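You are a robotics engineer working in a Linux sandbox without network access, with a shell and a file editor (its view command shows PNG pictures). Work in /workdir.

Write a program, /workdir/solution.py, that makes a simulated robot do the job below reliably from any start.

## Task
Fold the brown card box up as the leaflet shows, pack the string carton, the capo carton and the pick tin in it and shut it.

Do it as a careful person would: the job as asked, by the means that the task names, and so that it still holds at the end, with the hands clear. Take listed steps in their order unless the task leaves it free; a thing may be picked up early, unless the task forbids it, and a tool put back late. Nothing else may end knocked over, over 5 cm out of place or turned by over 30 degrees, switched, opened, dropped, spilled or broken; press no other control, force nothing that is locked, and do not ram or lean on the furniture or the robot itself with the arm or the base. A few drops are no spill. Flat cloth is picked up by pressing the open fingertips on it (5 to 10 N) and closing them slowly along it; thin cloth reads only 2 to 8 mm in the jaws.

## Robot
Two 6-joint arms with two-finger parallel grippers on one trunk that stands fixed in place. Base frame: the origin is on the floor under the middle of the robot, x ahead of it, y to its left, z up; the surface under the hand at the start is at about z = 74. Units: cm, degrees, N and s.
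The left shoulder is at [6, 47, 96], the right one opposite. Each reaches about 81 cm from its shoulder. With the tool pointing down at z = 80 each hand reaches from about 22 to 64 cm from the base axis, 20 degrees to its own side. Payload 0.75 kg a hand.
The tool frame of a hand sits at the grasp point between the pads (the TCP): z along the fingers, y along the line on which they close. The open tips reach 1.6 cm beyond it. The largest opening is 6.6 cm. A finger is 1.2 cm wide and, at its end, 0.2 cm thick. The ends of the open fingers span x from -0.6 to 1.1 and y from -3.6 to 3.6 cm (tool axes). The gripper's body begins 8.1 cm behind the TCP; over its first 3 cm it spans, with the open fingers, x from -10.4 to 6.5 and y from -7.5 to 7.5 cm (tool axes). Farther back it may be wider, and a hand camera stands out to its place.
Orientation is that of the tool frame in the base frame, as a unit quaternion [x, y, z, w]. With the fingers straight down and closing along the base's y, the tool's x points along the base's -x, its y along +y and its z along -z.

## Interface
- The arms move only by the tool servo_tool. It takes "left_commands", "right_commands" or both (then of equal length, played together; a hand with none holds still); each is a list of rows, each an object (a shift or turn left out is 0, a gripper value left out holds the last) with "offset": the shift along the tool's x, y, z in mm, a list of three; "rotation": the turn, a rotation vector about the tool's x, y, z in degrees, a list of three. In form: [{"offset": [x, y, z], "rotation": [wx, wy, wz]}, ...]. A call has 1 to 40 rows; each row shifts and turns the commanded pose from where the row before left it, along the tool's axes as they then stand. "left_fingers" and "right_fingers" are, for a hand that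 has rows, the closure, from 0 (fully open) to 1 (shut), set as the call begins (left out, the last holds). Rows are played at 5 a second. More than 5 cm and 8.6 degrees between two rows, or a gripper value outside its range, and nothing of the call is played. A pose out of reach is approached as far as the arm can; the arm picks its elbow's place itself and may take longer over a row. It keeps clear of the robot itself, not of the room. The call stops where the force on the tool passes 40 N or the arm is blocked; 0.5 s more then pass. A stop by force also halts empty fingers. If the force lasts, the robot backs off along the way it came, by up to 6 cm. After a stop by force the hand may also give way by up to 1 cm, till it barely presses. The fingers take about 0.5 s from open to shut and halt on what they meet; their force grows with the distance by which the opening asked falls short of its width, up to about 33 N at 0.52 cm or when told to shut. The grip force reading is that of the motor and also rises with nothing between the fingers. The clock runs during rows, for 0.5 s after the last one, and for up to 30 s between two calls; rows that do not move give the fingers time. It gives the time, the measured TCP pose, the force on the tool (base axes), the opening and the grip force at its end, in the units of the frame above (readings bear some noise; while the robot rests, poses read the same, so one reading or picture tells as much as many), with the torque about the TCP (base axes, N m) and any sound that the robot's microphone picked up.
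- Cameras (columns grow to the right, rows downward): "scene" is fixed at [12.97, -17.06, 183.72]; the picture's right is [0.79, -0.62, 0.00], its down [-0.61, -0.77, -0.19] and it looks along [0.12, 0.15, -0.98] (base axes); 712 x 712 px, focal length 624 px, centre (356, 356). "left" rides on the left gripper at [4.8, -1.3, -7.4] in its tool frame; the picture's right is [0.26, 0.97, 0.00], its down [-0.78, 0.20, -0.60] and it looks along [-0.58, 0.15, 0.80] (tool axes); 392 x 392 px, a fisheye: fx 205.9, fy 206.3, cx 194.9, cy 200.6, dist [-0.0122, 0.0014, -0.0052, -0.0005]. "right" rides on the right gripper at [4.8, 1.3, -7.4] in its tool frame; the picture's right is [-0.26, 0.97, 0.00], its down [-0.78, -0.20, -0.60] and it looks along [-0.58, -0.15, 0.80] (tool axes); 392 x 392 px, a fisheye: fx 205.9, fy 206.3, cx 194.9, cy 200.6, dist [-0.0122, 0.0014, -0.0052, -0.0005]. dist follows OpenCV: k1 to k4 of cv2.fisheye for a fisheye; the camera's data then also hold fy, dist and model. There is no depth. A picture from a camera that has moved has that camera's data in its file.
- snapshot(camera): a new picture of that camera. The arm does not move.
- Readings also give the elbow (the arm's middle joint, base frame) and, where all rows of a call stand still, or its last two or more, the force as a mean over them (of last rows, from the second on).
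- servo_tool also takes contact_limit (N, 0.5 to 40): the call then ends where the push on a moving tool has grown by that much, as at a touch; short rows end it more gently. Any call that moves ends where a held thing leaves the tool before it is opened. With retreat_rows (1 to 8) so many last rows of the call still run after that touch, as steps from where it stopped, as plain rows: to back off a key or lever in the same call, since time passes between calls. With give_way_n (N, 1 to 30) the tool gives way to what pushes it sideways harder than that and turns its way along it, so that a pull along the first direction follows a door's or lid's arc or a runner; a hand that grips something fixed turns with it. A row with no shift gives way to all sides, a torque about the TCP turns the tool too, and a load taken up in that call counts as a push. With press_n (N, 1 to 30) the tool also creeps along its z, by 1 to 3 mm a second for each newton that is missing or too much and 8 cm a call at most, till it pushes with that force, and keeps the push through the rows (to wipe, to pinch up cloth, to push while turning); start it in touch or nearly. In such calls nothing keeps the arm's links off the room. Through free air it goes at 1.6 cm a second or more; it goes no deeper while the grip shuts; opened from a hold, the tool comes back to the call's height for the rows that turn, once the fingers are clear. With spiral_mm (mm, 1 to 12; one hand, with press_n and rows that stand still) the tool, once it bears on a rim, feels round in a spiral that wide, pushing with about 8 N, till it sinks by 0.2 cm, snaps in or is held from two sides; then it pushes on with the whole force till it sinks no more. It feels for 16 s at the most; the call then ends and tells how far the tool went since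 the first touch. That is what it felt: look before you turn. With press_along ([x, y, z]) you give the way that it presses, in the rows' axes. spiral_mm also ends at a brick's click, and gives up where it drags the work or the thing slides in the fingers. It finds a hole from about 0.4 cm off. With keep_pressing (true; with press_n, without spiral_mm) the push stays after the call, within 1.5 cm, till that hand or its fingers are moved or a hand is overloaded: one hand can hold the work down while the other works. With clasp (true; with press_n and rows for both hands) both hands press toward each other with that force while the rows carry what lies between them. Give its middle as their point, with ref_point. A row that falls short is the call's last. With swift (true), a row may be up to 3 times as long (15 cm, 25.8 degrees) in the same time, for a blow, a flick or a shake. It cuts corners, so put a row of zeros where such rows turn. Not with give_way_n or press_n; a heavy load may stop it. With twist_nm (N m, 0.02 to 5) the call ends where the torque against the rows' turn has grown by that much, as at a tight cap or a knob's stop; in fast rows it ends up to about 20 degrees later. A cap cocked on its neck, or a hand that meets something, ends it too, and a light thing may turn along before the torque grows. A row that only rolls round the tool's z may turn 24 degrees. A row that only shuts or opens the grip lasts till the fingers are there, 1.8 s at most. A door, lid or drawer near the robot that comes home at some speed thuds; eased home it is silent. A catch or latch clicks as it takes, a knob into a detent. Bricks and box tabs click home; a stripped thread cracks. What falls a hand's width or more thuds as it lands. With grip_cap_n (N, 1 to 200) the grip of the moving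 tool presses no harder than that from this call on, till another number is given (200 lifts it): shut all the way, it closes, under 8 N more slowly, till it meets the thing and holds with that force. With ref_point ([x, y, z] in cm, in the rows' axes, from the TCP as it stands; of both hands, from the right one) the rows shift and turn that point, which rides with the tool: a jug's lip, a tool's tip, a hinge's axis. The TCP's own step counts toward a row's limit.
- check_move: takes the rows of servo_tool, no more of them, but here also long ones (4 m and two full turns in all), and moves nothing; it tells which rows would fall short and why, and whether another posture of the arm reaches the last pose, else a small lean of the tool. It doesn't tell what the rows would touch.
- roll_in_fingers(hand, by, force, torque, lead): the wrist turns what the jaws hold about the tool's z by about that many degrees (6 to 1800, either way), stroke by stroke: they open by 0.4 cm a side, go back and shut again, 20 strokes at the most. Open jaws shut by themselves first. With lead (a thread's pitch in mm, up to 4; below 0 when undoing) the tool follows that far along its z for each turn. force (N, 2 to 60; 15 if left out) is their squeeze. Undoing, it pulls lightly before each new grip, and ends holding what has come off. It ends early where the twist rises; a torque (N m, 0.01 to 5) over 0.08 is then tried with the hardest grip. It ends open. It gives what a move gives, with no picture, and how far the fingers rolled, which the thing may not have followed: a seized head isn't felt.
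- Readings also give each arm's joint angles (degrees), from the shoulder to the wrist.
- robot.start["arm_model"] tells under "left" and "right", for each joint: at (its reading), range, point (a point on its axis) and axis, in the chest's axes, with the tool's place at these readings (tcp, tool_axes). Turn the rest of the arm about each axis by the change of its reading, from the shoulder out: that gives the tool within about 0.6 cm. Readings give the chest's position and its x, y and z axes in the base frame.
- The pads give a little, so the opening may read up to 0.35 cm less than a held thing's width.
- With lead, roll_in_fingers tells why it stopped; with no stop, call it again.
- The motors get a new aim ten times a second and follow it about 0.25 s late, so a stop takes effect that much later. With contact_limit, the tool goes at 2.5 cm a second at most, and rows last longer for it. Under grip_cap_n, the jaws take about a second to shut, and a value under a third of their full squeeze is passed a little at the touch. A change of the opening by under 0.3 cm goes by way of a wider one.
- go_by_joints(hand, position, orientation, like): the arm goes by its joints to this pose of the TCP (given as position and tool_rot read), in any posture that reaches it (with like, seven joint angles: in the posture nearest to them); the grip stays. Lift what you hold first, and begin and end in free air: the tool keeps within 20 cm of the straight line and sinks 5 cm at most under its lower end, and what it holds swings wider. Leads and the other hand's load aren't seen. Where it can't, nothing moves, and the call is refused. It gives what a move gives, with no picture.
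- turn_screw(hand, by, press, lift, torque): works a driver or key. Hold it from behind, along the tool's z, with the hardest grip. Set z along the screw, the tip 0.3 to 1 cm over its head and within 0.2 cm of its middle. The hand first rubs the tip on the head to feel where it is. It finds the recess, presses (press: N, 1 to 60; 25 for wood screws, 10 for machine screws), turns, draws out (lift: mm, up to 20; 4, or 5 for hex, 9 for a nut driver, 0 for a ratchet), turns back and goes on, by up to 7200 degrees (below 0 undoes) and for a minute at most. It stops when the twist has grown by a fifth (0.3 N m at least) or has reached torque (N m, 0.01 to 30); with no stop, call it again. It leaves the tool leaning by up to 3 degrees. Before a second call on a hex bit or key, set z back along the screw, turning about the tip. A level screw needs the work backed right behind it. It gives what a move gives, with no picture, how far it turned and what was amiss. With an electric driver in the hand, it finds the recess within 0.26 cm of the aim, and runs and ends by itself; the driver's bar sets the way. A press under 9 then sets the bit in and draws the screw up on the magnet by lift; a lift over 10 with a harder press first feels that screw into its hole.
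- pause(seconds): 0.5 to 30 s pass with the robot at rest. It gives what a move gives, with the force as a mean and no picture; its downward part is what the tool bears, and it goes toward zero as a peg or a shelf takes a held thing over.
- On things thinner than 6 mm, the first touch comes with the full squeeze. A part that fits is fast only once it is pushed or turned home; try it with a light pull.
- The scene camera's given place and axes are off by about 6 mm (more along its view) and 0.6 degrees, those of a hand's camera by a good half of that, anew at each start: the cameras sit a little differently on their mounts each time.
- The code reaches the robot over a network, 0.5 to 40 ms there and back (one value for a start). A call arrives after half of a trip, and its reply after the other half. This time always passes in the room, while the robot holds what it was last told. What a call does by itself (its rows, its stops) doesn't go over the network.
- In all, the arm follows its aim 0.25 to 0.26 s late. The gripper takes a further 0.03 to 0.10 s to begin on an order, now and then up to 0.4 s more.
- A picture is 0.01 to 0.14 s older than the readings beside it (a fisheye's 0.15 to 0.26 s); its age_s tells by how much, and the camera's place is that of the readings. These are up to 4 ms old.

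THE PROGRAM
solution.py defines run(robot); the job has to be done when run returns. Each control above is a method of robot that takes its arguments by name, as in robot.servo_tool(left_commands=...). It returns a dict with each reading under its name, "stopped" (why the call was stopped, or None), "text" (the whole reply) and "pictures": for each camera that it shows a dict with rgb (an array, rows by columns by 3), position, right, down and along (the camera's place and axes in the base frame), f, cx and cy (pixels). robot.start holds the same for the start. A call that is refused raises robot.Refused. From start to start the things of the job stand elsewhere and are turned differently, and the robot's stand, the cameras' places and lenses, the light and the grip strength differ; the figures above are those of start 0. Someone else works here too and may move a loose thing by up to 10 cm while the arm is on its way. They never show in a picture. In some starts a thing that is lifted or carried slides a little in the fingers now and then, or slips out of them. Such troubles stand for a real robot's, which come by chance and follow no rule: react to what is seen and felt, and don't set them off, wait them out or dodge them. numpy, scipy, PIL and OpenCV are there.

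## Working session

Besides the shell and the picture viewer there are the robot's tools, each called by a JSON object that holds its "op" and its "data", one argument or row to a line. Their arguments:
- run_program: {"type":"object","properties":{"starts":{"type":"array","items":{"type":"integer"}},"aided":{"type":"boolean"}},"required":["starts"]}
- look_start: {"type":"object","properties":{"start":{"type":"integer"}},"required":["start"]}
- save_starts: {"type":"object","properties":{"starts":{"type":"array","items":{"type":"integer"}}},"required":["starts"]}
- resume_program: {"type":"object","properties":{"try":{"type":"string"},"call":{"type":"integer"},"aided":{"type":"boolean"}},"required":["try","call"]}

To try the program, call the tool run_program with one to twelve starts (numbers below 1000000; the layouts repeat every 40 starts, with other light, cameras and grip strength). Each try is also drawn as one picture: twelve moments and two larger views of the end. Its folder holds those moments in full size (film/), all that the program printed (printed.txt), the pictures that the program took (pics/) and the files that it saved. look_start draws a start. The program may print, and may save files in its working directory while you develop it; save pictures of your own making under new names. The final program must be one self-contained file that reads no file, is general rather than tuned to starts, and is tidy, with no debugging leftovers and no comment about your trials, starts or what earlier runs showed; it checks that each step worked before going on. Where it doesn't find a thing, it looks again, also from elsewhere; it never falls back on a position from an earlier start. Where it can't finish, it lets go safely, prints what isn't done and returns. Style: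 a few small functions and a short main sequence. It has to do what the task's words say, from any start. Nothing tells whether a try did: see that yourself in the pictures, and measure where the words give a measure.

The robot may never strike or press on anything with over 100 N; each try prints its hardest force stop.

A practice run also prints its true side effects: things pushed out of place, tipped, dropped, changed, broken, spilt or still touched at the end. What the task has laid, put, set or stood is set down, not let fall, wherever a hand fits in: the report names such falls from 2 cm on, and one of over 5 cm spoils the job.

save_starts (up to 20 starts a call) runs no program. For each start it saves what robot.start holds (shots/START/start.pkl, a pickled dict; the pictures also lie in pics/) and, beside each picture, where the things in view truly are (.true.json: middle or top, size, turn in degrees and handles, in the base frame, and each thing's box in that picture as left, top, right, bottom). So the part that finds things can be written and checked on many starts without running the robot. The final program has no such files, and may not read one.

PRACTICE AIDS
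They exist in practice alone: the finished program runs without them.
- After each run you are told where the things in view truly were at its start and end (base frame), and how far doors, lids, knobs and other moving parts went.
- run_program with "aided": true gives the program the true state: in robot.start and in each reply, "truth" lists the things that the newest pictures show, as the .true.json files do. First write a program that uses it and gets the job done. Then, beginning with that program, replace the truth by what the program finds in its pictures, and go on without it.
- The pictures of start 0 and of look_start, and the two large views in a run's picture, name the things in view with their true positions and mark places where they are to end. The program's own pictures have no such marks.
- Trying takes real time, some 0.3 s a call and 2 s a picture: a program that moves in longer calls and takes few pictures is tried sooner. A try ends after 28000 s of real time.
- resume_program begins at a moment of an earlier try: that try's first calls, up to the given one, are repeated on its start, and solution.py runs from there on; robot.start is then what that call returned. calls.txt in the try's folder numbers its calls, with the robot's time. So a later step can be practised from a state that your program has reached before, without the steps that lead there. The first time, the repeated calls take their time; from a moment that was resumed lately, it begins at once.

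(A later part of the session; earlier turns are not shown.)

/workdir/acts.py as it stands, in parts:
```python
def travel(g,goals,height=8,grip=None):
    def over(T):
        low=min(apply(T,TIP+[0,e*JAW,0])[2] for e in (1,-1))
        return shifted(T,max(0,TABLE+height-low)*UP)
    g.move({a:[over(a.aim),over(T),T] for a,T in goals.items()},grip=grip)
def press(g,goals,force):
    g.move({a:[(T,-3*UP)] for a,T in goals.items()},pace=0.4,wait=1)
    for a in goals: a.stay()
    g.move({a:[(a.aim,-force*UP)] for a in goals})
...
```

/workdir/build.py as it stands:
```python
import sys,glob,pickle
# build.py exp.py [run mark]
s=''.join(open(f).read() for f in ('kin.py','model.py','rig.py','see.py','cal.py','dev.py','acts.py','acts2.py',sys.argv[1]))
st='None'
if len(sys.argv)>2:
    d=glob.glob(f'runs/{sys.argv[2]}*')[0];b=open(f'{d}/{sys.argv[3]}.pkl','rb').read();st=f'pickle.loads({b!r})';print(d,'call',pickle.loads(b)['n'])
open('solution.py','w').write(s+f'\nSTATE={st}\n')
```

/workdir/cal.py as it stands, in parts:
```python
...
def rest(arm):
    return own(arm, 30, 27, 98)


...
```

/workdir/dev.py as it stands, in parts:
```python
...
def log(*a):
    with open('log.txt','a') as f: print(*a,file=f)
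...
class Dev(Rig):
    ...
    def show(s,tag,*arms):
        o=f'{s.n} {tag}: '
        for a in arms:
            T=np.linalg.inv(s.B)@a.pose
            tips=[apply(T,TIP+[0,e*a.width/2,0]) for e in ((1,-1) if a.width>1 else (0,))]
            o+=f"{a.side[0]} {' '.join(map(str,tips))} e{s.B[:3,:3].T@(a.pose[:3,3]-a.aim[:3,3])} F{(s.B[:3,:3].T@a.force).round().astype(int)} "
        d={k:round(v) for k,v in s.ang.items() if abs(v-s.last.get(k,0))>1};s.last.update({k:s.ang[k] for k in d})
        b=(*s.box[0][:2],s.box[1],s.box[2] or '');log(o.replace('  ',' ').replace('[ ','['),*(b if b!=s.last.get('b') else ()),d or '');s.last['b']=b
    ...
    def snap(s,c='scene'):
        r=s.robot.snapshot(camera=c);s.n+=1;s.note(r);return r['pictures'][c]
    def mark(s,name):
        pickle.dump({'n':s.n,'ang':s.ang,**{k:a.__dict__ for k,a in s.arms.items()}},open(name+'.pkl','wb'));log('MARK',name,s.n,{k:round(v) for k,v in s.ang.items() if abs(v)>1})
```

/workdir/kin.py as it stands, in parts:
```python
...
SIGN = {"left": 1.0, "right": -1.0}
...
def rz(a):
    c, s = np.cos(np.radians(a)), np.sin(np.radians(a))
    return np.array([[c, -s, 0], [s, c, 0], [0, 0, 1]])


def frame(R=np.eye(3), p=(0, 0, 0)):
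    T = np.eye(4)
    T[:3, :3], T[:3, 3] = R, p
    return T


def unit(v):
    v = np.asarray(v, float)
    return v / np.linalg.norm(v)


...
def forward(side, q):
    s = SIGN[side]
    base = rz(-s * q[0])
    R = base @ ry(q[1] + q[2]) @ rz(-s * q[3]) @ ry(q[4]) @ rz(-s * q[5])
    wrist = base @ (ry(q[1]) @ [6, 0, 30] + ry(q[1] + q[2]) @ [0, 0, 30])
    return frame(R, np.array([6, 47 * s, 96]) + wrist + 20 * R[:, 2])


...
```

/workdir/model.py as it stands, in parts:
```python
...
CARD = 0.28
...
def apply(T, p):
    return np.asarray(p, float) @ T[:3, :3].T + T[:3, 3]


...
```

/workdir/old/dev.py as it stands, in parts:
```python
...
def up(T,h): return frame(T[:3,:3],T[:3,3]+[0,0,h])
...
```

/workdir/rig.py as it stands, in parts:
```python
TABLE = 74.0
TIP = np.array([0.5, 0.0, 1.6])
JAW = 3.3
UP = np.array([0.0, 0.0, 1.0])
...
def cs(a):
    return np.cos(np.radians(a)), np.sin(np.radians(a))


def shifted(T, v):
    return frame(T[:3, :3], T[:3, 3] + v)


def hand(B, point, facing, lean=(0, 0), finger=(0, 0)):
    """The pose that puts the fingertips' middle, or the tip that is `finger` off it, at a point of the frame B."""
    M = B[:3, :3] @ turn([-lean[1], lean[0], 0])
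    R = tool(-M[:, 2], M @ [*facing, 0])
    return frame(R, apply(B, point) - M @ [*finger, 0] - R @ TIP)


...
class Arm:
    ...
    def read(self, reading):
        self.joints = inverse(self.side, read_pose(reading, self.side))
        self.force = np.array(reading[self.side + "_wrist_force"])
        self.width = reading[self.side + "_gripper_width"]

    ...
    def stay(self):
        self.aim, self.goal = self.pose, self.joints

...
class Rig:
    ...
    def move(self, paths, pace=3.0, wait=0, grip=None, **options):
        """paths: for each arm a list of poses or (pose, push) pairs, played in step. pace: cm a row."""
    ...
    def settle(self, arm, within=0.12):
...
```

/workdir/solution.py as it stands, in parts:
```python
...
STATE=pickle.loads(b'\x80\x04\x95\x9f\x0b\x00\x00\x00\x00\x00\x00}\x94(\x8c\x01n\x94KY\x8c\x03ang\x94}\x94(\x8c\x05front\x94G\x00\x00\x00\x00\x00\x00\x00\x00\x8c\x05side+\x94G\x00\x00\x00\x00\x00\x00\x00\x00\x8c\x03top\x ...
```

```bash
cd /workdir
cat > acts2.py <<'EOF'

def closure(width): return float(np.clip(1 - width / 6.6, 0, 1))
def pinch(g,arm,name,hinge,out,facing,inset,rolls,flat,hold,cap=14,cap2=7,P=20,H=5,least=4.8,pace=0.8):
    log('== pinch',name,dict(cap=cap,cap2=cap2,P=P,H=H,pace=pace))
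    B=g.B;out=np.array(out,float);anchor=np.array(hinge)-inset*out;lean=2.5 if flat else 0
    push=-P*UP-H*B[:3,:2]@out
    T=hand(B,(*anchor,0.14),facing,lean*out,-JAW*out)
    g.move({arm:[shifted(T,0.8*UP)]},grip={arm:0},pace=1.5);g.settle(arm)
    press(g,{arm:T},12)
    g.move({arm:[(arm.aim,arm.push)]},grip={arm:closure(least)},grip_cap_n=cap if flat else cap2,wait=4);g.show(f'shut w{arm.width} f{g.reading[arm.side+"_finger_force"]}',arm)
    arm.stay();half=arm.width/2
    foot=apply(np.linalg.inv(B)@arm.pose,TIP)-[*(half*out),0];foot[2]+=half*np.sin(np.radians(lean))
    g.move({arm:[(arm.aim,push)]},grip={arm:closure(least)},grip_cap_n=cap2,wait=1)
    for a in rolls:
        g.move({arm:[(hand(B,foot,facing,-a*out,-half*out),push)]},pace=pace);g.show(f'roll {a} w{arm.width} f{g.reading[arm.side+"_finger_force"]}',arm)
        half=arm.width/2
        if arm.width<least+0.15: break
    else: g.move({arm:[(arm.aim,arm.push)]},wait=int(hold*5));g.show('held',arm)
    g.move({arm:[(arm.aim,-5*UP)]},grip={arm:closure(arm.width+0.4)},grip_cap_n=200)
    g.move({arm:[hand(B,foot+[0,0,1.0],facing,-a*out,-half*out)]},pace=1)
    g.move({arm:[hand(B,foot+[*(0.3*out),1.2],facing,-b*out,-JAW*out) for b in (a/2,0)]},pace=1.5,grip={arm:0});g.snap();g.show(f'rest {g.ang[name]}',arm)
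EOF
cat > e14.py <<'EOF'
def run(robot):
    g=Dev(robot,STATE);L,R=g.L,g.R;g.snap()
    rolls=(6,12,18,24,30,35)
    for arm,name,hinge,out,facing,Ln in ((L,'side-',(-9.65,-5),(-1,0),(0,-1),5.35),(L,'inner',(0,-14.62),(0,-1),(1,0),5.25),(R,'wing-',(-9.2,24),(-1,0),(0,1),4.58),(R,'flap',(0,30.26),(0,1),(1,0),4.49)):
        travel(g,{arm:hand(g.B,(*(np.array(hinge)+2*np.array(out)),3),facing)},grip={arm:0});g.snap()
        pinch(g,arm,name,hinge,out,facing,6.2-Ln,rolls,True,3)
        travel(g,{arm:rest(arm)})
EOF
python3 build.py e14.py 021 cal
```

```text
runs/021_start32 call 53
```

{"op": "resume_program", "data": {
  "try": "021_start32",
  "call": 53,
  "aided": true
}}

```text
start 32: the program ran to its end; ended at 228 s after 78 calls; force stops 0; side effects: none; picture: runs/024_start32/film.png
truly, at the start (base frame, cm): brown card box middle [35.5, 6.3, 74.1], turned 168.0 degrees; string carton middle [36.6, -40.9, 74.8], turned -72.0 degrees; brown card box inside top [35.5, 6.1, 74.3], turned 168.0 degrees; capo carton middle [50.9, -27.3, 74.8], turned -43.0 degrees; pick tin middle [30.6, 34.7, 74.8], turned -61.0 degrees; brown card box front wall middle [37.8, 17.4, 74.1], turned to -0.0 degrees (shut 90.0, open 0.0); brown card box right side middle [23.5, 8.8, 74.1], turned to 0.0 degrees (shut 90.0, open 0.0); brown card box wall top middle [38.4, 20.3, 74.1], turned to -0.0 degrees (shut 90.0, open 0.0); brown card box right front ear middle [25.8, 19.8, 74.1], turned to -0.0 degrees (shut 90.0, open 0.0); brown card box back wall middle [33.2, -4.8, 74.1], turned to -0.0 degrees (shut 90.0, open 0.0); brown card box left side middle [47.6, 3.8, 74.1], turned to 0.0 degrees (shut 90.0, open 0.0); brown card box inner wall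 middle [39.0, 23.2, 74.1], turned to -0.0 degrees (shut 90.0, open 0.0); brown card box lid middle [31.0, -15.4, 74.1], turned to 0.0 degrees (shut 90.0, open 0.0); brown card box left front ear middle [49.8, 14.8, 74.1], turned to -0.0 degrees (shut 90.0, open 0.0); brown card box right lid wing middle [19.9, -13.5, 74.1], turned to 0.0 degrees (shut 90.0, open 0.0); brown card box right back ear middle [21.2, -2.3, 74.1], turned to 0.0 degrees (shut 90.0, open 0.0)
truly, at the end (base frame, cm): brown card box middle [35.8, 6.1, 74.2], turned 169.0 degrees; string carton middle [36.6, -40.9, 74.8], turned -72.0 degrees; brown card box inside top [35.8, 5.9, 74.3], turned 169.0 degrees; capo carton middle [50.9, -27.3, 74.8], turned -43.0 degrees; pick tin middle [30.6, 34.7, 74.8], turned -61.0 degrees; brown card box lid flap middle [29.4, -25.6, 75.0], turned to 23.6 degrees (shut 90.0, open 0.0); brown card box inner wall middle [39.2, 22.9, 74.8], turned to 9.1 degrees (shut 90.0, open 0.0); brown card box right front ear middle [26.0, 19.5, 74.2], turned to -0.0 degrees (shut 90.0, open 0.0); brown card box wall top middle [38.7, 20.1, 74.2], turned to 4.2 degrees (shut 90.0, open 0.0); brown card box lid middle [31.4, -15.6, 74.1], turned to 0.0 degrees (shut 90.0, open 0.0); brown card box front wall middle [38.1, 17.2, 74.2], turned to -0.0 degrees (shut 90.0, open 0.0); brown card box left lid wing middle [42.4, -18.2, 74.2], turned to 1.7 degrees (shut 90.0, open 0.0); brown card box right lid wing middle [20.3, -13.7, 74.2], turned to 0.2 degrees (shut 90.0, open 0.0); brown card box right side middle [23.7, 8.5, 74.2], turned to 0.0 degrees (shut 90.0, open 0.0); brown card box back wall middle [33.6, -5.0, 74.2], turned to -0.0 degrees (shut 90.0, open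 0.0); brown card box left front ear middle [50.0, 14.7, 74.7], turned to 0.0 degrees (shut 90.0, open 0.0)
truly, parts that move: brown card box front wall turns from 90 (shut) to 0 (open) degrees: -0 at the start, -0.2 to -0 on the way, -0 at the end; brown card box right side turns from 90 (shut) to 0 (open) degrees: 0 at the start, 0 to 0 on the way, 0 at the end; brown card box wall top turns from 90 (shut) to 0 (open) degrees: -0 at the start, -0 to 16.9 on the way, 4.2 at the end; brown card box right front ear turns from 90 (shut) to 0 (open) degrees: -0 at the start, -0 to -0 on the way, -0 at the end; brown card box back wall turns from 90 (shut) to 0 (open) degrees: -0 at the start, -0.1 to -0 on the way, -0 at the end; brown card box left side turns from 90 (shut) to 0 (open) degrees: 0 at the start, 0 to 36.5 on the way, 12.3 at the end; brown card box inner wall turns from 90 (shut) to 0 (open) degrees: -0 at the start, -0.3 to 26.1 on the way, 9.1 at the end; brown card box lid turns from 90 (shut) to 0 (open) degrees: 0 at the start, 0 to 0.1 on the way, 0 at the end
```

```bash
cd /workdir && ./L
```

```text
== pinch side- {'cap': 14, 'cap2': 7, 'P': 20, 'H': 5, 'pace': 0.8}
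63 shut w6.02 f12.0: l [-14.93 -5.18 -0.18] [-8.91 -5.16 0.09] e[-0.04 -0.01 -0.02] F[-4 2 16]  35.6 6.2 168.0  
65 roll 6 w5.98 f7.1: l [-14.74 -5.23  0.68] [-8.79 -5.17 0.12] e[0.12 -0.04 0. ] F[-12  5 16]  {'side-': 9}
66 roll 12 w5.96 f6.9: l [-14.68 -5.24  1.31] [-8.84 -5.18 0.14] e[0.15 -0.04 0.03] F[-12  5 14]  35.5 6.2 168.0  {'side-': 16}
67 roll 18 w5.89 f5.3: l [-14.44 -5.15  1.9 ] [-8.82 -5.12 0.14] e[0.23 -0.02 0.02] F[-11  4 15]  35.5 6.2 169.0  {'side-': 23}
68 roll 24 w5.86 f7.1: l [-14.18 -5.17  2.52] [-8.8 -5.15 0.18] e[0.23 -0.04 0.07] F[-9 2 18]  {'side-': 30}
69 roll 30 w5.79 f5.9: l [-13.83 -5.15  2.99] [-8.78 -5.13 0.17] e[0.25 -0.03 0.04] F[-8 2 16]  {'side-': 36}
70 roll 35 w4.88 f0.1: l [-12.82 -5.12  2.92] [-8.79 -5.14 0.17] e[0.59 -0.01 -0.19] F[-2 -1 17]  {'side-': 12}
74 rest 12.3: l [-16.1  -5.15  1.52] [-9.51 -5.19 1.48] e[-0.13 -0.15 0.21] F[13 -7 2]  35.5 6.3 169.0  
== pinch inner {'cap': 14, 'cap2': 7, 'P': 20, 'H': 5, 'pace': 0.8}
83 shut w6.03 f12.5: l [-0.24 -19.83 -0.17] [-0.26 -13.81  0.09] e[-0.04 0.  -0.02] F[6 -2 19]  35.5 6.4 169.0  
85 roll 6 w6.01 f7.4: l [-0.22 -19.76  0.73] [-0.26 -13.78  0.1 ] e[-0.01 0.03 0.01] F[5 -9 23]  {'top': 5, 'inner': 5}
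86 roll 12 w5.96 f6.8: l [-0.19 -19.63  1.31] [-0.22 -13.79  0.12] e[0.03 0.01 0. ] F[7 -9 24]  {'top': 8, 'inner': 8}
87 roll 18 w5.94 f6.5: l [-0.23 -19.42  1.93] [-0.26 -13.76  0.14] e[-0.02 0.03 0.03] F[6 -10 24]  {'top': 12, 'inner': 12}
88 roll 24 w5.89 f5.2: l [-0.2 -19.26  2.49] [-0.23 -13.86  0.13] e[-0.01 0.04 0.02] F[6 -10 24]  35.5 6.3 169.0  {'top': 15, 'inner': 15}
89 roll 30 w5.83 f6.6: l [-0.21 -18.92  3.01] [-0.23 -13.84  0.15] e[-0.01 0.05 0.03] F[5 -9 23]  {'top': 17, 'inner': 20}
90 roll 35 w5.79 f5.4: l [-0.24 -18.61  3.43] [-0.26 -13.84  0.14] e[-0.03 0.05 0.03] F[7 -9 25]  {'inner': 26}
91 held: l [-0.25 -18.58  3.43] [-0.27 -13.81  0.14] e[-0.04 0.08 0.03] F[5 -9 25]  
95 rest 9.1: l [-0.2 -20.86  1.41] [-0.22 -14.29  1.4 ] e[-0.19 0.01 0.12] F[-8 4 -4]  35.6 6.2 169.0  {'top': 4, 'inner': 9}
== pinch wing- {'cap': 14, 'cap2': 7, 'P': 20, 'H': 5, 'pace': 0.8}
103 shut w5.3 f10.2: r [-8.25 24.05 0.09] [-13.54 24.15 -0.17] e[-0.41 -0.01 -0.02] F[1 1 14]  35.7 6.1 169.0  
105 roll 6 w5.17 f5.9: r [-8.16 24.17 0.11] [-13.31 24.28  0.6 ] e[0.07 0.01 -0. ] F[-8 -4 16]  35.8 6.2 169.0  {'wing-': 10}
106 roll 12 w5.14 f4.3: r [-8.17 24.15 0.13] [-13.21 24.28  1.16] e[0.02 0.01 0.04] F[-9 -4 18]  {'wing-': 17}
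107 roll 18 w4.83 f0.1: r [-8.19 24.13 0.15] [-12.79 24.27  1.62] e[0.13 -0.02 0.02] F[-6 0 18]  {'wing-': 2}
111 rest 1.7: r [-8.57 23.98 1.37] [-15.1  24.06  1.38] e[-0.06 -0.11 0.1 ] F[5 4 3]  35.8 6.1 169.0  
== pinch flap {'cap': 14, 'cap2': 7, 'P': 20, 'H': 5, 'pace': 0.8}
118 shut w5.73 f10.1: r [0.14 28.8  0.06] [0.14 34.52 -0.16] e[-0.02 -0.09 -0.06] F[3 1 16]  35.8 5.9 169.0  
120 roll 6 w5.68 f6.5: r [0.11 28.87 0.09] [0.11 34.52 0.68] e[-0.02 -0.04 0.01] F[3 9 22]  35.8 6.0 169.0  {'flap': 11}
121 roll 12 w5.63 f5.5: r [0.09 28.87 0.11] [0.09 34.38 1.26] e[-0.05 -0.04 0.02] F[4 10 24]  {'flap': 19}
122 roll 18 w5.54 f7.3: r [0.07 28.86 0.12] [0.08 34.12 1.86] e[-0.05 -0.09 0.04] F[2 10 24]  {'flap': 27}
123 roll 24 w5.47 f5.2: r [0.12 28.87 0.17] [0.13 33.87 2.41] e[-0.05 -0.05 0.08] F[2 8 23]  {'flap': 34}
124 roll 30 w5.37 f5.5: r [0.12 28.82 0.17] [0.13 33.47 2.86] e[-0.04 -0.12 0.07] F[1 10 24]  {'flap': 42}
125 roll 35 w5.24 f7.1: r [0.13 28.85 0.22] [0.14 33.14 3.23] e[-0.04 -0.1  0.11] F[1 9 23]  {'flap': 48}
126 held: r [0.13 28.85 0.22] [0.13 33.13 3.24] e[-0.04 -0.11 0.11] F[1 9 23]  
130 rest 23.6: r [0.19 29.14 1.3 ] [0.17 35.7  1.32] e[0.04 -0.18 0.03] F[-2 -5 -4]  35.8 6.1 169.0  {'flap': 24}
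```

```bash
cd /workdir && sed -i 's/rolls=(6,12,18,24,30,35)/rolls=(10,20,28,35,40)/; s/rolls,True,3)/rolls,True,3,cap=14,cap2=14,P=22,H=8)/' e14.py && python3 build.py e14.py 021 cal
```

```text
runs/021_start32 call 53
```

{"op": "resume_program", "data": {
  "try": "021_start32",
  "call": 53,
  "aided": true
}}

```text
start 32: the program ran to its end; ended at 226 s after 74 calls; force stops 1, the hardest at 41 N; side effects: none; picture: runs/025_start32/film.png
truly, at the start (base frame, cm): brown card box middle [35.5, 6.3, 74.1], turned 168.0 degrees; string carton middle [36.6, -40.9, 74.8], turned -72.0 degrees; brown card box inside top [35.5, 6.1, 74.3], turned 168.0 degrees; capo carton middle [50.9, -27.3, 74.8], turned -43.0 degrees; pick tin middle [30.6, 34.7, 74.8], turned -61.0 degrees; brown card box front wall middle [37.8, 17.4, 74.1], turned to -0.0 degrees (shut 90.0, open 0.0); brown card box right side middle [23.5, 8.8, 74.1], turned to 0.0 degrees (shut 90.0, open 0.0); brown card box wall top middle [38.4, 20.3, 74.1], turned to -0.0 degrees (shut 90.0, open 0.0); brown card box right front ear middle [25.8, 19.8, 74.1], turned to -0.0 degrees (shut 90.0, open 0.0); brown card box back wall middle [33.2, -4.8, 74.1], turned to -0.0 degrees (shut 90.0, open 0.0); brown card box left side middle [47.6, 3.8, 74.1], turned to 0.0 degrees (shut 90.0, open 0.0); brown card box inner wall middle [39.0, 23.2, 74.1], turned to -0.0 degrees (shut 90.0, open 0.0); brown card box lid middle [31.0, -15.4, 74.1], turned to 0.0 degrees (shut 90.0, open 0.0); brown card box left front ear middle [49.8, 14.8, 74.1], turned to -0.0 degrees (shut 90.0, open 0.0); brown card box right lid wing middle [19.9, -13.5, 74.1], turned to 0.0 degrees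 (shut 90.0, open 0.0); brown card box right back ear middle [21.2, -2.3, 74.1], turned to 0.0 degrees (shut 90.0, open 0.0)
truly, at the end (base frame, cm): brown card box middle [34.5, 5.5, 74.2], turned 169.0 degrees; string carton middle [36.6, -40.9, 74.8], turned -72.0 degrees; brown card box inside top [34.5, 5.3, 74.3], turned 169.0 degrees; capo carton middle [50.9, -27.3, 74.8], turned -43.0 degrees; pick tin middle [30.6, 34.7, 74.8], turned -61.0 degrees; brown card box lid flap middle [28.2, -26.3, 74.8], turned to 17.1 degrees (shut 90.0, open 0.0); brown card box inner wall middle [37.9, 22.3, 74.9], turned to 16.4 degrees (shut 90.0, open 0.0); brown card box right front ear middle [24.6, 18.9, 74.2], turned to 0.0 degrees (shut 90.0, open 0.0); brown card box lid middle [30.2, -16.2, 74.1], turned to -0.0 degrees (shut 90.0, open 0.0); brown card box wall top middle [37.3, 19.5, 74.2], turned to -0.1 degrees (shut 90.0, open 0.0); brown card box left lid wing middle [41.1, -18.8, 74.7], turned to 14.1 degrees (shut 90.0, open 0.0); brown card box front wall middle [36.7, 16.6, 74.2], turned to -0.0 degrees (shut 90.0, open 0.0); brown card box right lid wing middle [19.1, -14.4, 74.2], turned to 0.2 degrees (shut 90.0, open 0.0); brown card box right side middle [22.4, 7.9, 74.2], turned to 0.1 degrees (shut 90.0, open 0.0); brown card box back wall middle [32.3, -5.6, 74.1], turned to 0.0 degrees (shut 90.0, open 0.0); brown card box left front ear middle [48.7, 14.1, 74.5], turned to 0.0 degrees (shut 90.0, open 0.0)
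truly, parts that move: brown card box front wall turns from 90 (shut) to 0 (open) degrees: -0 at the start, -0.2 to 0.1 on the way, -0 at the end; brown card box right side turns from 90 (shut) to 0 (open) degrees: 0 at the start, 0 to 0.1 on the way, 0.1 at the end; brown card box wall top turns from 90 (shut) to 0 (open) degrees: -0 at the start, -0.1 to 11.9 on the way, -0.1 at the end; brown card box right front ear turns from 90 (shut) to 0 (open) degrees: -0 at the start, -0 to -0 on the way, 0 at the end; brown card box back wall turns from 90 (shut) to 0 (open) degrees: -0 at the start, -0.1 to 0.1 on the way, 0 at the end; brown card box left side turns from 90 (shut) to 0 (open) degrees: 0 at the start, 0 to 25.2 on the way, 8.5 at the end; brown card box inner wall turns from 90 (shut) to 0 (open) degrees: -0 at the start, -0.1 to 38.4 on the way, 16.4 at the end; brown card box lid turns from 90 (shut) to 0 (open) degrees: 0 at the start, 0 to 0.1 on the way, -0 at the end
```

```bash
cd /workdir && ./L
```

```text
== pinch side- {'cap': 14, 'cap2': 14, 'P': 22, 'H': 8, 'pace': 0.8}
63 shut w6.0 f12.9: l [-14.86 -5.19 -0.18] [-8.86 -5.14 0.07] e[0.03 -0.  -0.02] F[-2 1 18]  35.7 6.2 168.0  
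65 roll 10 w5.94 f12.0: l [-14.71 -5.17  1.07] [-8.84 -5.12 0.12] e[0.14 -0.03 0. ] F[-13  2 20]  35.6 6.2 168.0  {'side-': 14}
66 roll 20 w5.83 f11.8: l [-14.31 -5.15  2.07] [-8.81 -5.11 0.14] e[0.2 -0.01 0.02] F[-12  1 21]  {'side-': 25}
67 roll 28 w4.35 f0.0: l [-13.75 -5.12  2.2 ] [-9.88 -5.13 0.21] e[0.47 -0.01 -0.23] F[-6 -1 18]  34.9 6.2 169.0  {'side-': 8}
71 rest 8.2: l [-16.62 -5.04  1.22] [-10.06 -5.13  1.22] e[0.09 0.05 -0.06] F[13 -8 2]  34.8 6.2 169.0  
== pinch inner {'cap': 14, 'cap2': 14, 'P': 22, 'H': 8, 'pace': 0.8}
81 shut w5.73 f10.9: l [0.28 -19.89 -0.14] [0.3 -14.17  0.13] e[-0.  -0.25 -0.02] F[-1 -1 18]  34.9 6.4 169.0  
83 roll 10 w5.65 f11.6: l [0.07 -19.78  1.04] [0.12 -14.2  0.11] e[-0.02 0.08 -0.04] F[4 -11 23]  34.9 6.3 170.0  {'top': 7, 'inner': 7}
84 roll 20 w5.61 f11.0: l [0.23 -19.43  1.98] [0.25 -14.13  0.12] e[0.01 0.1 -0.03] F[3 -12 25]  35.0 6.3 170.0  {'top': 12, 'inner': 12}
85 roll 28 w5.13 f6.2: l [0.18 -19.19  2.61] [0.22 -14.65  0.22] e[0.11 0.23 -0.02] F[0 -10 21]  34.8 5.9 170.0  {'top': 10, 'inner': 22}
86 roll 35 w5.06 f4.8: l [0.14 -18.85  3.07] [0.19 -14.67  0.21] e[0.07 0.01 0.06] F[5 -14 26]  {'top': 8, 'inner': 31}
87 roll 40 w5.04 f4.3: l [0.16 -18.54  3.43] [0.21 -14.66  0.22] e[0.09 0.01 0.08] F[3 -13 25]  {'inner': 37}
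88 held: l [0.08 -18.52  3.43] [0.15 -14.64  0.2 ] e[0.09 0.03 0.07] F[3 -12 26]  {'top': 6, 'inner': 38}
92 rest 16.5: l [0.06 -21.7  1.5 ] [0.13 -15.11  1.48] e[-0.  -0.02 0.17] F[-6 4 -5]  34.8 5.8 170.0  {'top': 0, 'inner': 16}
== pinch wing- {'cap': 14, 'cap2': 14, 'P': 22, 'H': 8, 'pace': 0.8}
102 shut w6.05 f11.8: r [-7.58 24.24 0.09] [-13.62 24.27 -0.18] e[-0.05 -0.01 -0.02] F[2 0 21]  34.9 5.8 170.0  
104 roll 10 w5.88 f10.7: r [-7.72 24.06 0.1 ] [-13.53 24.06  1.06] e[0.15 -0.03 -0.03] F[-9 -2 20]  35.1 5.8 169.0  {'wing-': 16}
105 roll 20 w5.78 f10.8: r [-7.75 24.05 0.13] [-13.18 24.06  2.09] e[0.11 -0.03 0.03] F[-9 -2 22]  {'wing-': 30}
106 roll 28 w4.4 f0.1: r [-8.61 24.05 0.18] [-12.51 24.02  2.21] e[0.36 -0.02 -0.24] F[-9 -4 17]  34.7 5.9 169.0  {'wing-': 14}
110 rest 14.1: r [-8.98 23.98 1.19] [-15.54 23.89  1.2 ] e[-0.25 -0.03 -0.09] F[5 5 2]  34.5 5.8 169.0  
== pinch flap {'cap': 14, 'cap2': 14, 'P': 22, 'H': 8, 'pace': 0.8}
117 shut w5.34 f10.8: r [0.07 29.22 0.07] [0.1 34.55 -0.2 ] e[-0.03 0.33 -0.05] F[1 3 24]  34.5 5.4 169.0  
119 roll 10 w5.19 f8.0: r [-0.02 29.33 0.09] [0.  34.45 0.93] e[-0.05 -0.02 -0. ] F[4 15 28]  34.5 5.5 169.0  {'flap': 15}
120 roll 20 w5.12 f7.1: r [-0.04 29.31 0.15] [-0.  34.15 1.84] e[-0.06 0.  0.06] F[3 14 28]  {'flap': 27}
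121 roll 28 w5.01 f4.2: r [-0.02 29.31 0.17] [0.02 33.75 2.49] e[-0.07 -0.03 0.08] F[4 15 31]  {'flap': 36}
122 roll 35 w4.92 f2.8: r [0.02 29.27 0.21] [0.06 33.32 3. ] e[-0.04 -0.05 0.12] F[3 13 30]  {'flap': 45}
  ! 123 stopped in row 2 (right hand): the force on the tool passed its limit at 41 N (the readings are from after the stop); the commanded pose is now the measured one
126 rest 17.1: r [0.13 29.77 1.16] [0.12 36.36 1.21] e[0.05 0.14 -0.07] F[-2 -5 -4]  {'flap': 17}
```

```bash
cd /workdir
cat > acts.py <<'EOF'


def closure(width):
    return float(np.clip(1 - width / (2 * JAW), 0, 1))


def tips(T, width=2 * JAW):
    return apply(T, [TIP + [0, e * width / 2, 0] for e in (1, -1)])


def travel(rig, goals, height=8, grip=None):
    def over(T):
        return shifted(T, max(0, TABLE + height - tips(T)[:, 2].min()) * UP)
    rig.move({arm: [over(arm.aim), over(T), T] for arm, T in goals.items()}, grip=grip)


def press(rig, goals, force):
    rig.move({arm: [(T, -3 * UP)] for arm, T in goals.items()}, pace=0.4, wait=1)
    for arm in goals:
        arm.stay()
    rig.move({arm: [(arm.aim, -force * UP)] for arm in goals})


def rise(rig, *arms, by=2):
    for arm in arms:
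        arm.stay()
    rig.move({arm: [shifted(arm.aim, by * UP)] for arm in arms}, pace=1)


def hold(rig, arm, B, spot, lean=20, force=14):
    """Pins the card to the table with shut fingertips, the hand leaning to its own side."""
    T = hand(B, (*spot, CARD / 2), (1, 0), (0, lean))
    travel(rig, {arm: shifted(T, UP)}, grip={arm: 1})
    press(rig, {arm: T}, force)


def crease(B, point, out):
    """A frame on a crease: x points out along the flat panel, z up."""
    return B @ frame(rz(np.degrees(np.arctan2(out[1], out[0]))), [*point, 0])


def stance(arm, H, u, h, roll=0, finger=0, tilt=0):
    """The jaws across the crease H, with the point `finger` out from their middle at (u, h)."""
    way = np.sign(H[:2, 1] @ [-1, SIGN[arm.side]])
    return hand(H, (u, 0, h), (0, way), (-roll, way * tilt), (finger, 0))


def prise(rig, arm, H, length, inset, lean, squeeze, roll):
    """Pinches a panel between its rim and a fingertip pressed behind its crease, and rolls it up about that tip."""
    out, T = H[:3, 0], stance(arm, H, -inset, CARD / 2, -lean, -JAW)
    rig.move({arm: [shifted(T, 0.8 * UP)]}, pace=1.5, grip={arm: 0})
    rig.settle(arm)
    press(rig, {arm: T}, 12)
    rig.move({arm: [(arm.aim, arm.push)]}, wait=4, grip={arm: closure(4.4)}, grip_cap_n=squeeze)
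    rig.show(f'shut w{arm.width}',arm)
    arm.stay()
    half, push = arm.width / 2, -20 * UP - 5 * out
    u, _, h = apply(np.linalg.inv(H) @ arm.pose, TIP) - half * np.array([1, 0, -cs(lean)[1]])
    rig.move({arm: [(arm.aim, push)] + [(stance(arm, H, u, h, a, -half), push) for a in np.linspace(0, roll, 6)]}, pace=0.8, wait=18)
    rig.show(f'rolled w{arm.width}',arm)
    held, half = rig.reading[arm.side + "_finger_force"] > 2, arm.width / 2
    rig.move({arm: [(arm.aim, -5 * UP)]}, grip={arm: closure(arm.width + 0.5)}, grip_cap_n=200)
    rig.move({arm: [stance(arm, H, u, h + 1, roll, -half)]}, pace=1)
    rig.move({arm: [stance(arm, H, length - 5.9, h + 1.2, a, -JAW) for a in (roll / 2, 0)]}, pace=1.5, grip={arm: 0})
    rig.show(f'rest {held}',arm)
    return held


def fold_over(rig, arm, H, length, angle, seconds, tilt=0):
    """Pushes a raised panel round its crease with the outer finger and holds it there till the card has set."""
    def at(a, back=0):
        c, s = cs(a)
        r = length - 1.1
        u, h = (length * c + 0.14 * s - 0.25 * c, max(0.4, length * s - 1.1 - 0.3 * c)) if a < 90 else (r * c + 0.14 * s, r * s - 0.14 * c)
        return stance(arm, H, u + back, h, 0, JAW, tilt)
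    rig.move({arm: [at(0, 0.8), at(0)]}, pace=0.8, grip={arm: 0})
    for aa in ((15,25,35,45),(60,75,90),(105,120,135,angle)):
        rig.move({arm: [at(a) for a in aa]}, pace=0.7);rig.show(f'fold {aa[-1]}',arm)
    rig.settle(arm)
    rig.move({arm: [arm.aim]}, wait=int(5 * seconds));rig.show('held',arm)
    rig.move({arm: [at(a) for a in (135, 120, 105, 90)] + [at(90, 1.5), shifted(at(90, 1.5), 3 * UP)]}, pace=1.5)


def raise_panel(rig, arm, H, length, angle=148, seconds=6):
    travel(rig, {arm: stance(arm, H, length - 2.9, 2)}, grip={arm: 0})
    prise(rig, arm, H, length, 6.2 - length, 2.5, 13, 19)
    prise(rig, arm, H, length, 6.3 - length, 0, 7, 34)
    fold_over(rig, arm, H, length, angle, seconds)
EOF
: > acts2.py
cat > e15.py <<'EOF'
def run(robot):
    g=Dev(robot,STATE);L,R=g.L,g.R;g.snap()
    hold(g,R,g.B,(0,17));g.show('hold',R)
    raise_panel(g,L,crease(g.B,(-9.65,-4),(-1,0)),5.35);g.snap();g.show('done',L)
    g.mark('far')
EOF
python3 build.py e15.py 021 cal
```

```text
runs/021_start32 call 53
```

{"op": "resume_program", "data": {
  "try": "021_start32",
  "call": 53,
  "aided": true
}}

```text
start 32: the program ran to its end; ended at 175 s after 34 calls; force stops 0; side effects: order box lid is still touched; picture: runs/026_start32/film.png
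truly, at the start (base frame, cm): brown card box middle [35.5, 6.3, 74.1], turned 168.0 degrees; string carton middle [36.6, -40.9, 74.8], turned -72.0 degrees; brown card box inside top [35.5, 6.1, 74.3], turned 168.0 degrees; capo carton middle [50.9, -27.3, 74.8], turned -43.0 degrees; pick tin middle [30.6, 34.7, 74.8], turned -61.0 degrees; brown card box front wall middle [37.8, 17.4, 74.1], turned to -0.0 degrees (shut 90.0, open 0.0); brown card box right side middle [23.5, 8.8, 74.1], turned to 0.0 degrees (shut 90.0, open 0.0); brown card box wall top middle [38.4, 20.3, 74.1], turned to -0.0 degrees (shut 90.0, open 0.0); brown card box right front ear middle [25.8, 19.8, 74.1], turned to -0.0 degrees (shut 90.0, open 0.0); brown card box back wall middle [33.2, -4.8, 74.1], turned to -0.0 degrees (shut 90.0, open 0.0); brown card box left side middle [47.6, 3.8, 74.1], turned to 0.0 degrees (shut 90.0, open 0.0); brown card box inner wall middle [39.0, 23.2, 74.1], turned to -0.0 degrees (shut 90.0, open 0.0); brown card box lid middle [31.0, -15.4, 74.1], turned to 0.0 degrees (shut 90.0, open 0.0); brown card box left front ear middle [49.8, 14.8, 74.1], turned to -0.0 degrees (shut 90.0, open 0.0); brown card box right lid wing middle [19.9, -13.5, 74.1], turned to 0.0 degrees (shut 90.0, open 0.0); brown card box right back ear middle [21.2, -2.3, 74.1], turned to 0.0 degrees (shut 90.0, open 0.0)
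truly, at the end (base frame, cm): brown card box middle [34.7, 6.8, 74.1], turned 171.0 degrees; string carton middle [36.6, -40.9, 74.8], turned -72.0 degrees; brown card box inside top [34.7, 6.6, 74.3], turned 171.0 degrees; capo carton middle [50.9, -27.3, 74.8], turned -43.0 degrees; pick tin middle [30.6, 34.7, 74.8], turned -61.0 degrees; brown card box lid middle [31.1, -15.1, 74.1], turned to 0.1 degrees (shut 90.0, open 0.0); brown card box left side middle [44.7, 5.1, 76.8], turned to 80.3 degrees (shut 90.0, open 0.0); brown card box back wall middle [32.9, -4.4, 74.1], turned to -0.1 degrees (shut 90.0, open 0.0); brown card box left front ear middle [46.6, 16.2, 76.8], turned to -1.2 degrees (shut 90.0, open 0.0); brown card box left back ear middle [42.9, -6.0, 76.8], turned to -1.2 degrees (shut 90.0, open 0.0); brown card box left lid wing middle [42.2, -17.2, 74.2], turned to 0.3 degrees (shut 90.0, open 0.0); brown card box right lid wing middle [20.0, -13.6, 74.2], turned to 0.2 degrees (shut 90.0, open 0.0); brown card box right back ear middle [20.8, -2.3, 74.2], turned to 0.2 degrees (shut 90.0, open 0.0); brown card box front wall middle [36.6, 17.9, 74.2], turned to 0.1 degrees (shut 90.0, open 0.0); brown card box lid flap middle [29.5, -25.3, 74.1], turned to 0.0 degrees (shut 90.0, open 0.0); brown card box wall top middle [37.1, 20.9, 74.2], turned to -0.0 degrees (shut 90.0, open 0.0)
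truly, parts that move: brown card box front wall turns from 90 (shut) to 0 (open) degrees: -0 at the start, -0 to 0.2 on the way, 0.1 at the end; brown card box right side turns from 90 (shut) to 0 (open) degrees: 0 at the start, 0 to 0 on the way, 0 at the end; brown card box wall top turns from 90 (shut) to 0 (open) degrees: -0 at the start, -0 to -0 on the way, -0 at the end; brown card box right front ear turns from 90 (shut) to 0 (open) degrees: -0 at the start, -0 to -0 on the way, 0 at the end; brown card box back wall turns from 90 (shut) to 0 (open) degrees: -0 at the start, -0.1 to -0 on the way, -0.1 at the end; brown card box left side turns from 90 (shut) to 0 (open) degrees: 0 at the start, 0 to 136.3 on the way, 80.3 at the end; brown card box inner wall turns from 90 (shut) to 0 (open) degrees: -0 at the start, -0 to -0 on the way, -0 at the end; brown card box lid turns from 90 (shut) to 0 (open) degrees: 0 at the start, 0 to 2.6 on the way, 0.1 at the end
```

```bash
cd /workdir && ./L
```

```text
57 hold: r [0.19 17.03 0.08] e[0.01 -0.03 -0.04] F[2 7 24]  35.6 6.3 168.0  
65 shut w5.72: l [-14.89 -4.11 -0.19] [-9.17 -4.09 0.08] e[-0.05 0.  -0.02] F[-2 0 16]  
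66 rolled w4.98: l [-14.5  -4.15  1.81] [-9.8 -4.1  0.18] e[-0.06 -0.19 -0.01] F[-14  4 15]  35.4 6.4 169.0  {'side-': 22}
69 rest True: l [-15.88 -3.81  1.21] [-9.29 -3.83 1.17] e[0.06 0.04 -0.08] F[13 -9 2]  {'side-': 6}
73 shut w6.19: l [-14.89 -3.95 -0.02] [-8.71 -3.95 0.06] e[0.15 -0.01 -0.05] F[5 -5 18]  
74 rolled w5.73: l [-13.4  -3.97  3.4 ] [-8.64 -3.9  0.21] e[0.23 -0.06 0.06] F[-5 0 15]  {'side-': 47}
77 rest True: l [-15.83 -3.79  1.2 ] [-9.26 -3.83 1.18] e[0.1  0.05 -0.03] F[13 -7 2]  {'side-': 22}
79 fold 45: l [-13.88 -3.8  2.52] [-7.29 -3.82 2.47] e[-0.27 0.05 0.03] F[-15 10 -4]  35.4 6.4 169.0 2 {'side-': 37, 'lid': 2}
80 fold 90: l [-11.59 -3.72  4.51] [-5.  -3.87 4.41] e[-0.79 -0.3  0.21] F[-14  8 -3]  34.8 6.7 171.0 3 {'side-': 69}
81 fold 148: l [-8.54 -3.8  3.51] [-1.95 -3.93 3.32] e[-1.28 -0.33 1.05] F[-12  4  2]  34.7 6.8 171.0  {'side-': 110, 'lid': 0}
85 held: l [-7.37 -3.5  2.37] [-0.78 -3.75 2.35] e[-0.12 -0.09 -0.01] F[-9 2 0]  {'side-': 136, 'fear-': -2, 'bear-': -3}
87 done: l [-11.14 -2.33  6.29] [-4.61 -2.76 6.42] e[1.23 0.78 -0.9 ] F[0 1 -3]  {'side-': 80, 'fear-': -1, 'bear-': -1}
MARK far 87 {'side-': 80, 'fear-': -1, 'bear-': -1}
```

```bash
cd /workdir
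python3 - <<'EOF'
s=open('acts.py').read()
a=s.index('def fold_over');
s=s[:a]+'''def fold_over(rig, arm, H, length, angle, seconds, tilt=25, stiff=0.04):
    """Pushes a raised panel round its crease with the outer finger and holds it there till the card has set."""
    def at(a, back=0):
        c, s = cs(a)
        r = length - 1.1
        u, h = (length * c + 0.14 * s - 0.25 * c, max(0.6, length * s - 1.1 - 0.3 * c)) if a < 90 else (r * c + 0.14 * s, r * s - 0.14 * c)
        return stance(arm, H, u + back, h, 0, JAW, tilt), (back == 0) * stiff * a * H[:3, :3] @ [-s, 0, c]
    rig.move({arm: [at(0, 0.8), at(0)]}, pace=0.8, grip={arm: 0})
    for aa in ((15,25,35,45),(60,75,90),(105,120,135,angle)):
        rig.move({arm: [at(a) for a in aa]}, pace=0.7);rig.show(f'fold {aa[-1]}',arm)
    rig.settle(arm);rig.show('settled',arm)
    rig.move({arm: [(arm.aim, arm.push)]}, wait=int(5 * seconds));rig.show('held',arm)
    rig.move({arm: [at(a, 0.01) for a in (135, 120, 105, 90)] + [at(90, 1.5), shifted(at(90, 1.5)[0], 3 * UP)]}, pace=1.5)


def lift_panel(rig, arm, H, length):
    travel(rig, {arm: stance(arm, H, length - 2.9, 2)}, grip={arm: 0})
    prise(rig, arm, H, length, 6.2 - length, 2.5, 13, 19)
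    prise(rig, arm, H, length, 6.3 - length, 0, 7, 34)
    rig.move({arm: [stance(arm, H, length + 0.8, 1.5, 0, JAW, 25)]})
'''
s=s.replace("lean=20, force=14","lean=25, force=18")
open('acts.py','w').write(s)
EOF
cat > e15.py <<'EOF'
def side(g,s):
    L,R=g.L,g.R
    lift_panel(g,L,crease(g.B,(9.65*s,-5.5),(s,0)),5.35);g.snap()
    hold(g,R,g.B,(-2*s,5.5));g.show('hold',R)
    fold_over(g,L,crease(g.B,(9.65*s,-5.5),(s,0)),5.35,148,6);g.snap();g.show('done',L,R)
def run(robot):
    g=Dev(robot,STATE);L,R=g.L,g.R;g.snap()
    side(g,-1)
    g.mark('far')
    T=R.aim;d=np.array([4.0,0,0])
    g.move({R:[(R.aim,-8*UP),(shifted(T,d),-8*UP+unit(d)*4)]},pace=0.5);rise(g,R);travel(g,{R:rest(R)});g.snap();g.show('dragged',R)
    side(g,1)
    g.mark('sides')
EOF
python3 build.py e15.py 021 cal
```

```text
runs/021_start32 call 53
```

{"op": "resume_program", "data": {
  "try": "021_start32",
  "call": 53,
  "aided": true
}}

```text
start 32: the program ran to its end; ended at 259 s after 77 calls; force stops 0; side effects: order box is still touched; picture: runs/027_start32/film.png
truly, at the start (base frame, cm): brown card box middle [35.5, 6.3, 74.1], turned 168.0 degrees; string carton middle [36.6, -40.9, 74.8], turned -72.0 degrees; brown card box inside top [35.5, 6.1, 74.3], turned 168.0 degrees; capo carton middle [50.9, -27.3, 74.8], turned -43.0 degrees; pick tin middle [30.6, 34.7, 74.8], turned -61.0 degrees; brown card box front wall middle [37.8, 17.4, 74.1], turned to -0.0 degrees (shut 90.0, open 0.0); brown card box right side middle [23.5, 8.8, 74.1], turned to 0.0 degrees (shut 90.0, open 0.0); brown card box wall top middle [38.4, 20.3, 74.1], turned to -0.0 degrees (shut 90.0, open 0.0); brown card box right front ear middle [25.8, 19.8, 74.1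], turned to -0.0 degrees (shut 90.0, open 0.0); brown card box back wall middle [33.2, -4.8, 74.1], turned to -0.0 degrees (shut 90.0, open 0.0); brown card box left side middle [47.6, 3.8, 74.1], turned to 0.0 degrees (shut 90.0, open 0.0); brown card box inner wall middle [39.0, 23.2, 74.1], turned to -0.0 degrees (shut 90.0, open 0.0); brown card box lid middle [31.0, -15.4, 74.1], turned to 0.0 degrees (shut 90.0, open 0.0); brown card box left front ear middle [49.8, 14.8, 74.1], turned to -0.0 degrees (shut 90.0, open 0.0); brown card box right lid wing middle [19.9, -13.5, 74.1], turned to 0.0 degrees (shut 90.0, open 0.0); brown card box right back ear middle [21.2, -2.3, 74.1], turned to 0.0 degrees (shut 90.0, open 0.0)
truly, at the end (base frame, cm): brown card box middle [39.3, 7.2, 74.1], turned 169.0 degrees; string carton middle [36.6, -40.9, 74.8], turned -72.0 degrees; brown card box inside top [39.2, 7.0, 74.3], turned 169.0 degrees; capo carton middle [50.9, -27.3, 74.8], turned -43.0 degrees; pick tin middle [30.6, 34.7, 74.8], turned -61.0 degrees; brown card box back wall middle [37.1, -4.0, 74.1], turned to 0.2 degrees (shut 90.0, open 0.0); brown card box right front ear middle [30.9, 20.1, 76.8], turned to -20.8 degrees (shut 90.0, open 0.0); brown card box right side middle [29.8, 9.1, 76.8], turned to 88.8 degrees (shut 90.0, open 0.0); brown card box left back ear middle [47.4, -5.9, 76.7], turned to -13.6 degrees (shut 90.0, open 0.0); brown card box left side middle [48.9, 5.2, 76.8], turned to 86.4 degrees (shut 90.0, open 0.0); brown card box front wall middle [41.5, 18.3, 74.2], turned to -0.0 degrees (shut 90.0, open 0.0); brown card box right back ear middle [26.6, -1.6, 76.8], turned to -20.8 degrees (shut 90.0, open 0.0); brown card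 box wall top middle [42.1, 21.2, 74.2], turned to -0.0 degrees (shut 90.0, open 0.0); brown card box lid middle [34.9, -14.5, 74.2], turned to -0.1 degrees (shut 90.0, open 0.0); brown card box inner wall middle [42.7, 24.1, 74.2], turned to -0.0 degrees (shut 90.0, open 0.0); brown card box left lid wing middle [45.9, -17.1, 74.2], turned to 0.1 degrees (shut 90.0, open 0.0)
truly, parts that move: brown card box front wall turns from 90 (shut) to 0 (open) degrees: -0 at the start, -0 to 0.1 on the way, -0 at the end; brown card box right side turns from 90 (shut) to 0 (open) degrees: 0 at the start, 0 to 150.3 on the way, 88.8 at the end; brown card box wall top turns from 90 (shut) to 0 (open) degrees: -0 at the start, -0 to -0 on the way, -0 at the end; brown card box right front ear turns from 90 (shut) to 0 (open) degrees: -0 at the start, -42.6 to 0.3 on the way, -20.8 at the end; brown card box back wall turns from 90 (shut) to 0 (open) degrees: -0 at the start, -0 to 0.2 on the way, 0.2 at the end; brown card box left side turns from 90 (shut) to 0 (open) degrees: 0 at the start, 0 to 147.6 on the way, 86.4 at the end; brown card box inner wall turns from 90 (shut) to 0 (open) degrees: -0 at the start, -0 to -0 on the way, -0 at the end; brown card box lid turns from 90 (shut) to 0 (open) degrees: 0 at the start, -0.2 to 0 on the way, -0.1 at the end
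```

```bash
cd /workdir && ./L
```

```text
60 shut w5.67: l [-14.89 -5.33 -0.2 ] [-9.22 -5.32 0.06] e[-0.08 0.03 -0.04] F[9 -5 18]  35.8 6.2 168.0  
61 rolled w5.42: l [-14.51 -5.39  1.87] [-9.37 -5.37 0.14] e[0.17 0.17 0.04] F[-8 2 18]  35.6 6.2 168.0  {'side-': 22}
64 rest True: l [-15.77 -5.71  1.25] [-9.13 -5.73 1.26] e[-0.06 -0.14 0.01] F[13 -6 2]  35.5 6.2 168.0  {'side-': 7}
71 shut w6.32: l [-14.9  -5.71  0.02] [-8.58 -5.67 0.07] e[0.14 -0.01 -0.04] F[-3 2 19]  
72 rolled w5.75: l [-13.41 -5.68  3.38] [-8.64 -5.6  0.18] e[0.16 -0.05 -0.02] F[-5 -1 19]  {'side-': 48}
75 rest True: l [-15.78 -5.64  1.07] [-9.23 -5.64 1.07] e[-0.  -0.09 -0.17] F[12 -6 2]  35.4 6.2 169.0  {'side-': 23}
80 hold: r [2.07 5.46 0.08] e[0.01 -0.07 -0.07] F[2 9 28]  35.4 6.4 169.0  
82 fold 45: l [-13.61 -5.69  2.32] [-7.02 -5.62 2.29] e[-0.26 -0.14 -0.16] F[-13  4 -6]  {'side-': 43}
83 fold 90: l [-9.95 -5.68 4.15] [-3.36 -5.65 4.15] e[-0.14 -0.25 -0.1 ] F[-12  4 -3]  35.4 6.5 169.0  {'side-': 88}
84 fold 148: l [-6.81 -5.62 2.82] [-0.22 -5.59 2.72] e[-0.65 -0.21 0.4 ] F[-8 0 9]  {'side-': 138, 'fear-': -5, 'bear-': -5}
87 settled: l [-6.47 -5.65 2.39] [0.12 -5.6  2.36] e[-0.32 -0.23 0. ] F[-10  1  9]  {'side-': 145, 'fear-': -24, 'bear-': -24}
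88 held: l [-6.35 -5.58 2.3 ] [0.24 -5.59 2.29] e[-0.17 -0.3 -0.08] F[-11  0 10]  35.4 6.6 169.0  {'side-': 148, 'fear-': -31, 'bear-': -31}
90 done: l [-10.11 -4.52  6.41] [-3.54 -4.73 6.61] e[1.31 0.62 -0.74] F[-1 1 -4] r [2.05 5.46 0.1 ] e[0.06 -0.22 -0.05] F[3 9 27]  35.3 6.6 169.0  {'side-': 87, 'fear-': -14, 'bear-': -14}
MARK far 90 {'side-': 87, 'fear-': -14, 'bear-': -14}
94 dragged: r [2.55 34.96 23.98] e[0.09 -0.05 0.13] F[-2 -6 0]  39.1 6.9 169.0  
101 shut w6.14: l [8.76 -5.46 0.11] [14.9 -5.43 -0.17] e[0.06 0.05 -0.05] F[4 -2 16]  38.9 6.9 169.0  
102 rolled w5.99: l [8.81 -5.48 0.16] [14.48 -5.47 2.09] e[-0.11 0.04 0.02] F[10 -1 22]  39.0 6.9 169.0  {'side+': 25}
105 rest True: l [9.02 -5.52 1.25] [15.52 -5.45 1.27] e[-0.06 -0.04 -0.05] F[-6 4 -4]  {'side+': 9}
111 shut w6.08: l [8.86 -5.57 0.16] [14.94 -5.6  0.13] e[-0.15 -0.03 -0.01] F[0 -2 13]  
112 rolled w5.68: l [8.83 -5.5  0.18] [13.57 -5.51 3.31] e[-0.2 -0.05 -0.09] F[8 -3 21]  {'side+': 48}
115 rest True: l [9.02 -5.36 1.44] [15.59 -5.29 1.45] e[-0.04 0.12 0.11] F[-5 4 -4]  {'side+': 24}
120 hold: r [-1.88 5.67 0.09] e[-0.06 -0.11 -0.07] F[4 9 26]  39.2 7.1 169.0  
122 fold 45: l [7.23 -5.28 2.43] [13.8 -5.34 2.47] e[0.45 0.19 -0.02] F[4 1 -7]  {'side+': 40}
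123 fold 90: l [3.28 -5.33 4.42] [9.86 -5.38 4.44] e[0.1 0.18 0.18] F[10 -4 3]  {'side+': 89}
124 fold 148: l [-0.24 -5.3  2.79] [6.34 -5.3  2.81] e[0.13 0.17 0.43] F[13 -7 17]  39.3 7.1 169.0  {'side+': 143, 'fear+': -14, 'bear+': -14}
127 settled: l [-0.5 -5.3  2.49] [6.08 -5.3  2.45] e[-0.12 0.18 0.1 ] F[8 -1 13]  {'side+': 148, 'fear+': -34, 'bear+': -34}
128 held: l [-0.55 -5.32 2.36] [6.03 -5.32 2.34] e[-0.18 0.15 -0.02] F[6 0 11]  {'side+': 150, 'fear+': -43, 'bear+': -43}
130 done: l [4.77 -5.7  6.81] [11.34 -5.73 6.8 ] e[-0.02 -0.33 -0.45] F[0 0 -5] r [-1.87 5.73 0.1 ] e[-0.13 -0.17 -0.06] F[3 7 25]  39.3 7.2 169.0  {'side+': 89, 'fear+': -21, 'bear+': -21}
MARK sides 130 {'side+': 89, 'fear+': -21, 'side-': 86, 'fear-': -14, 'bear+': -21, 'bear-': -14}
```

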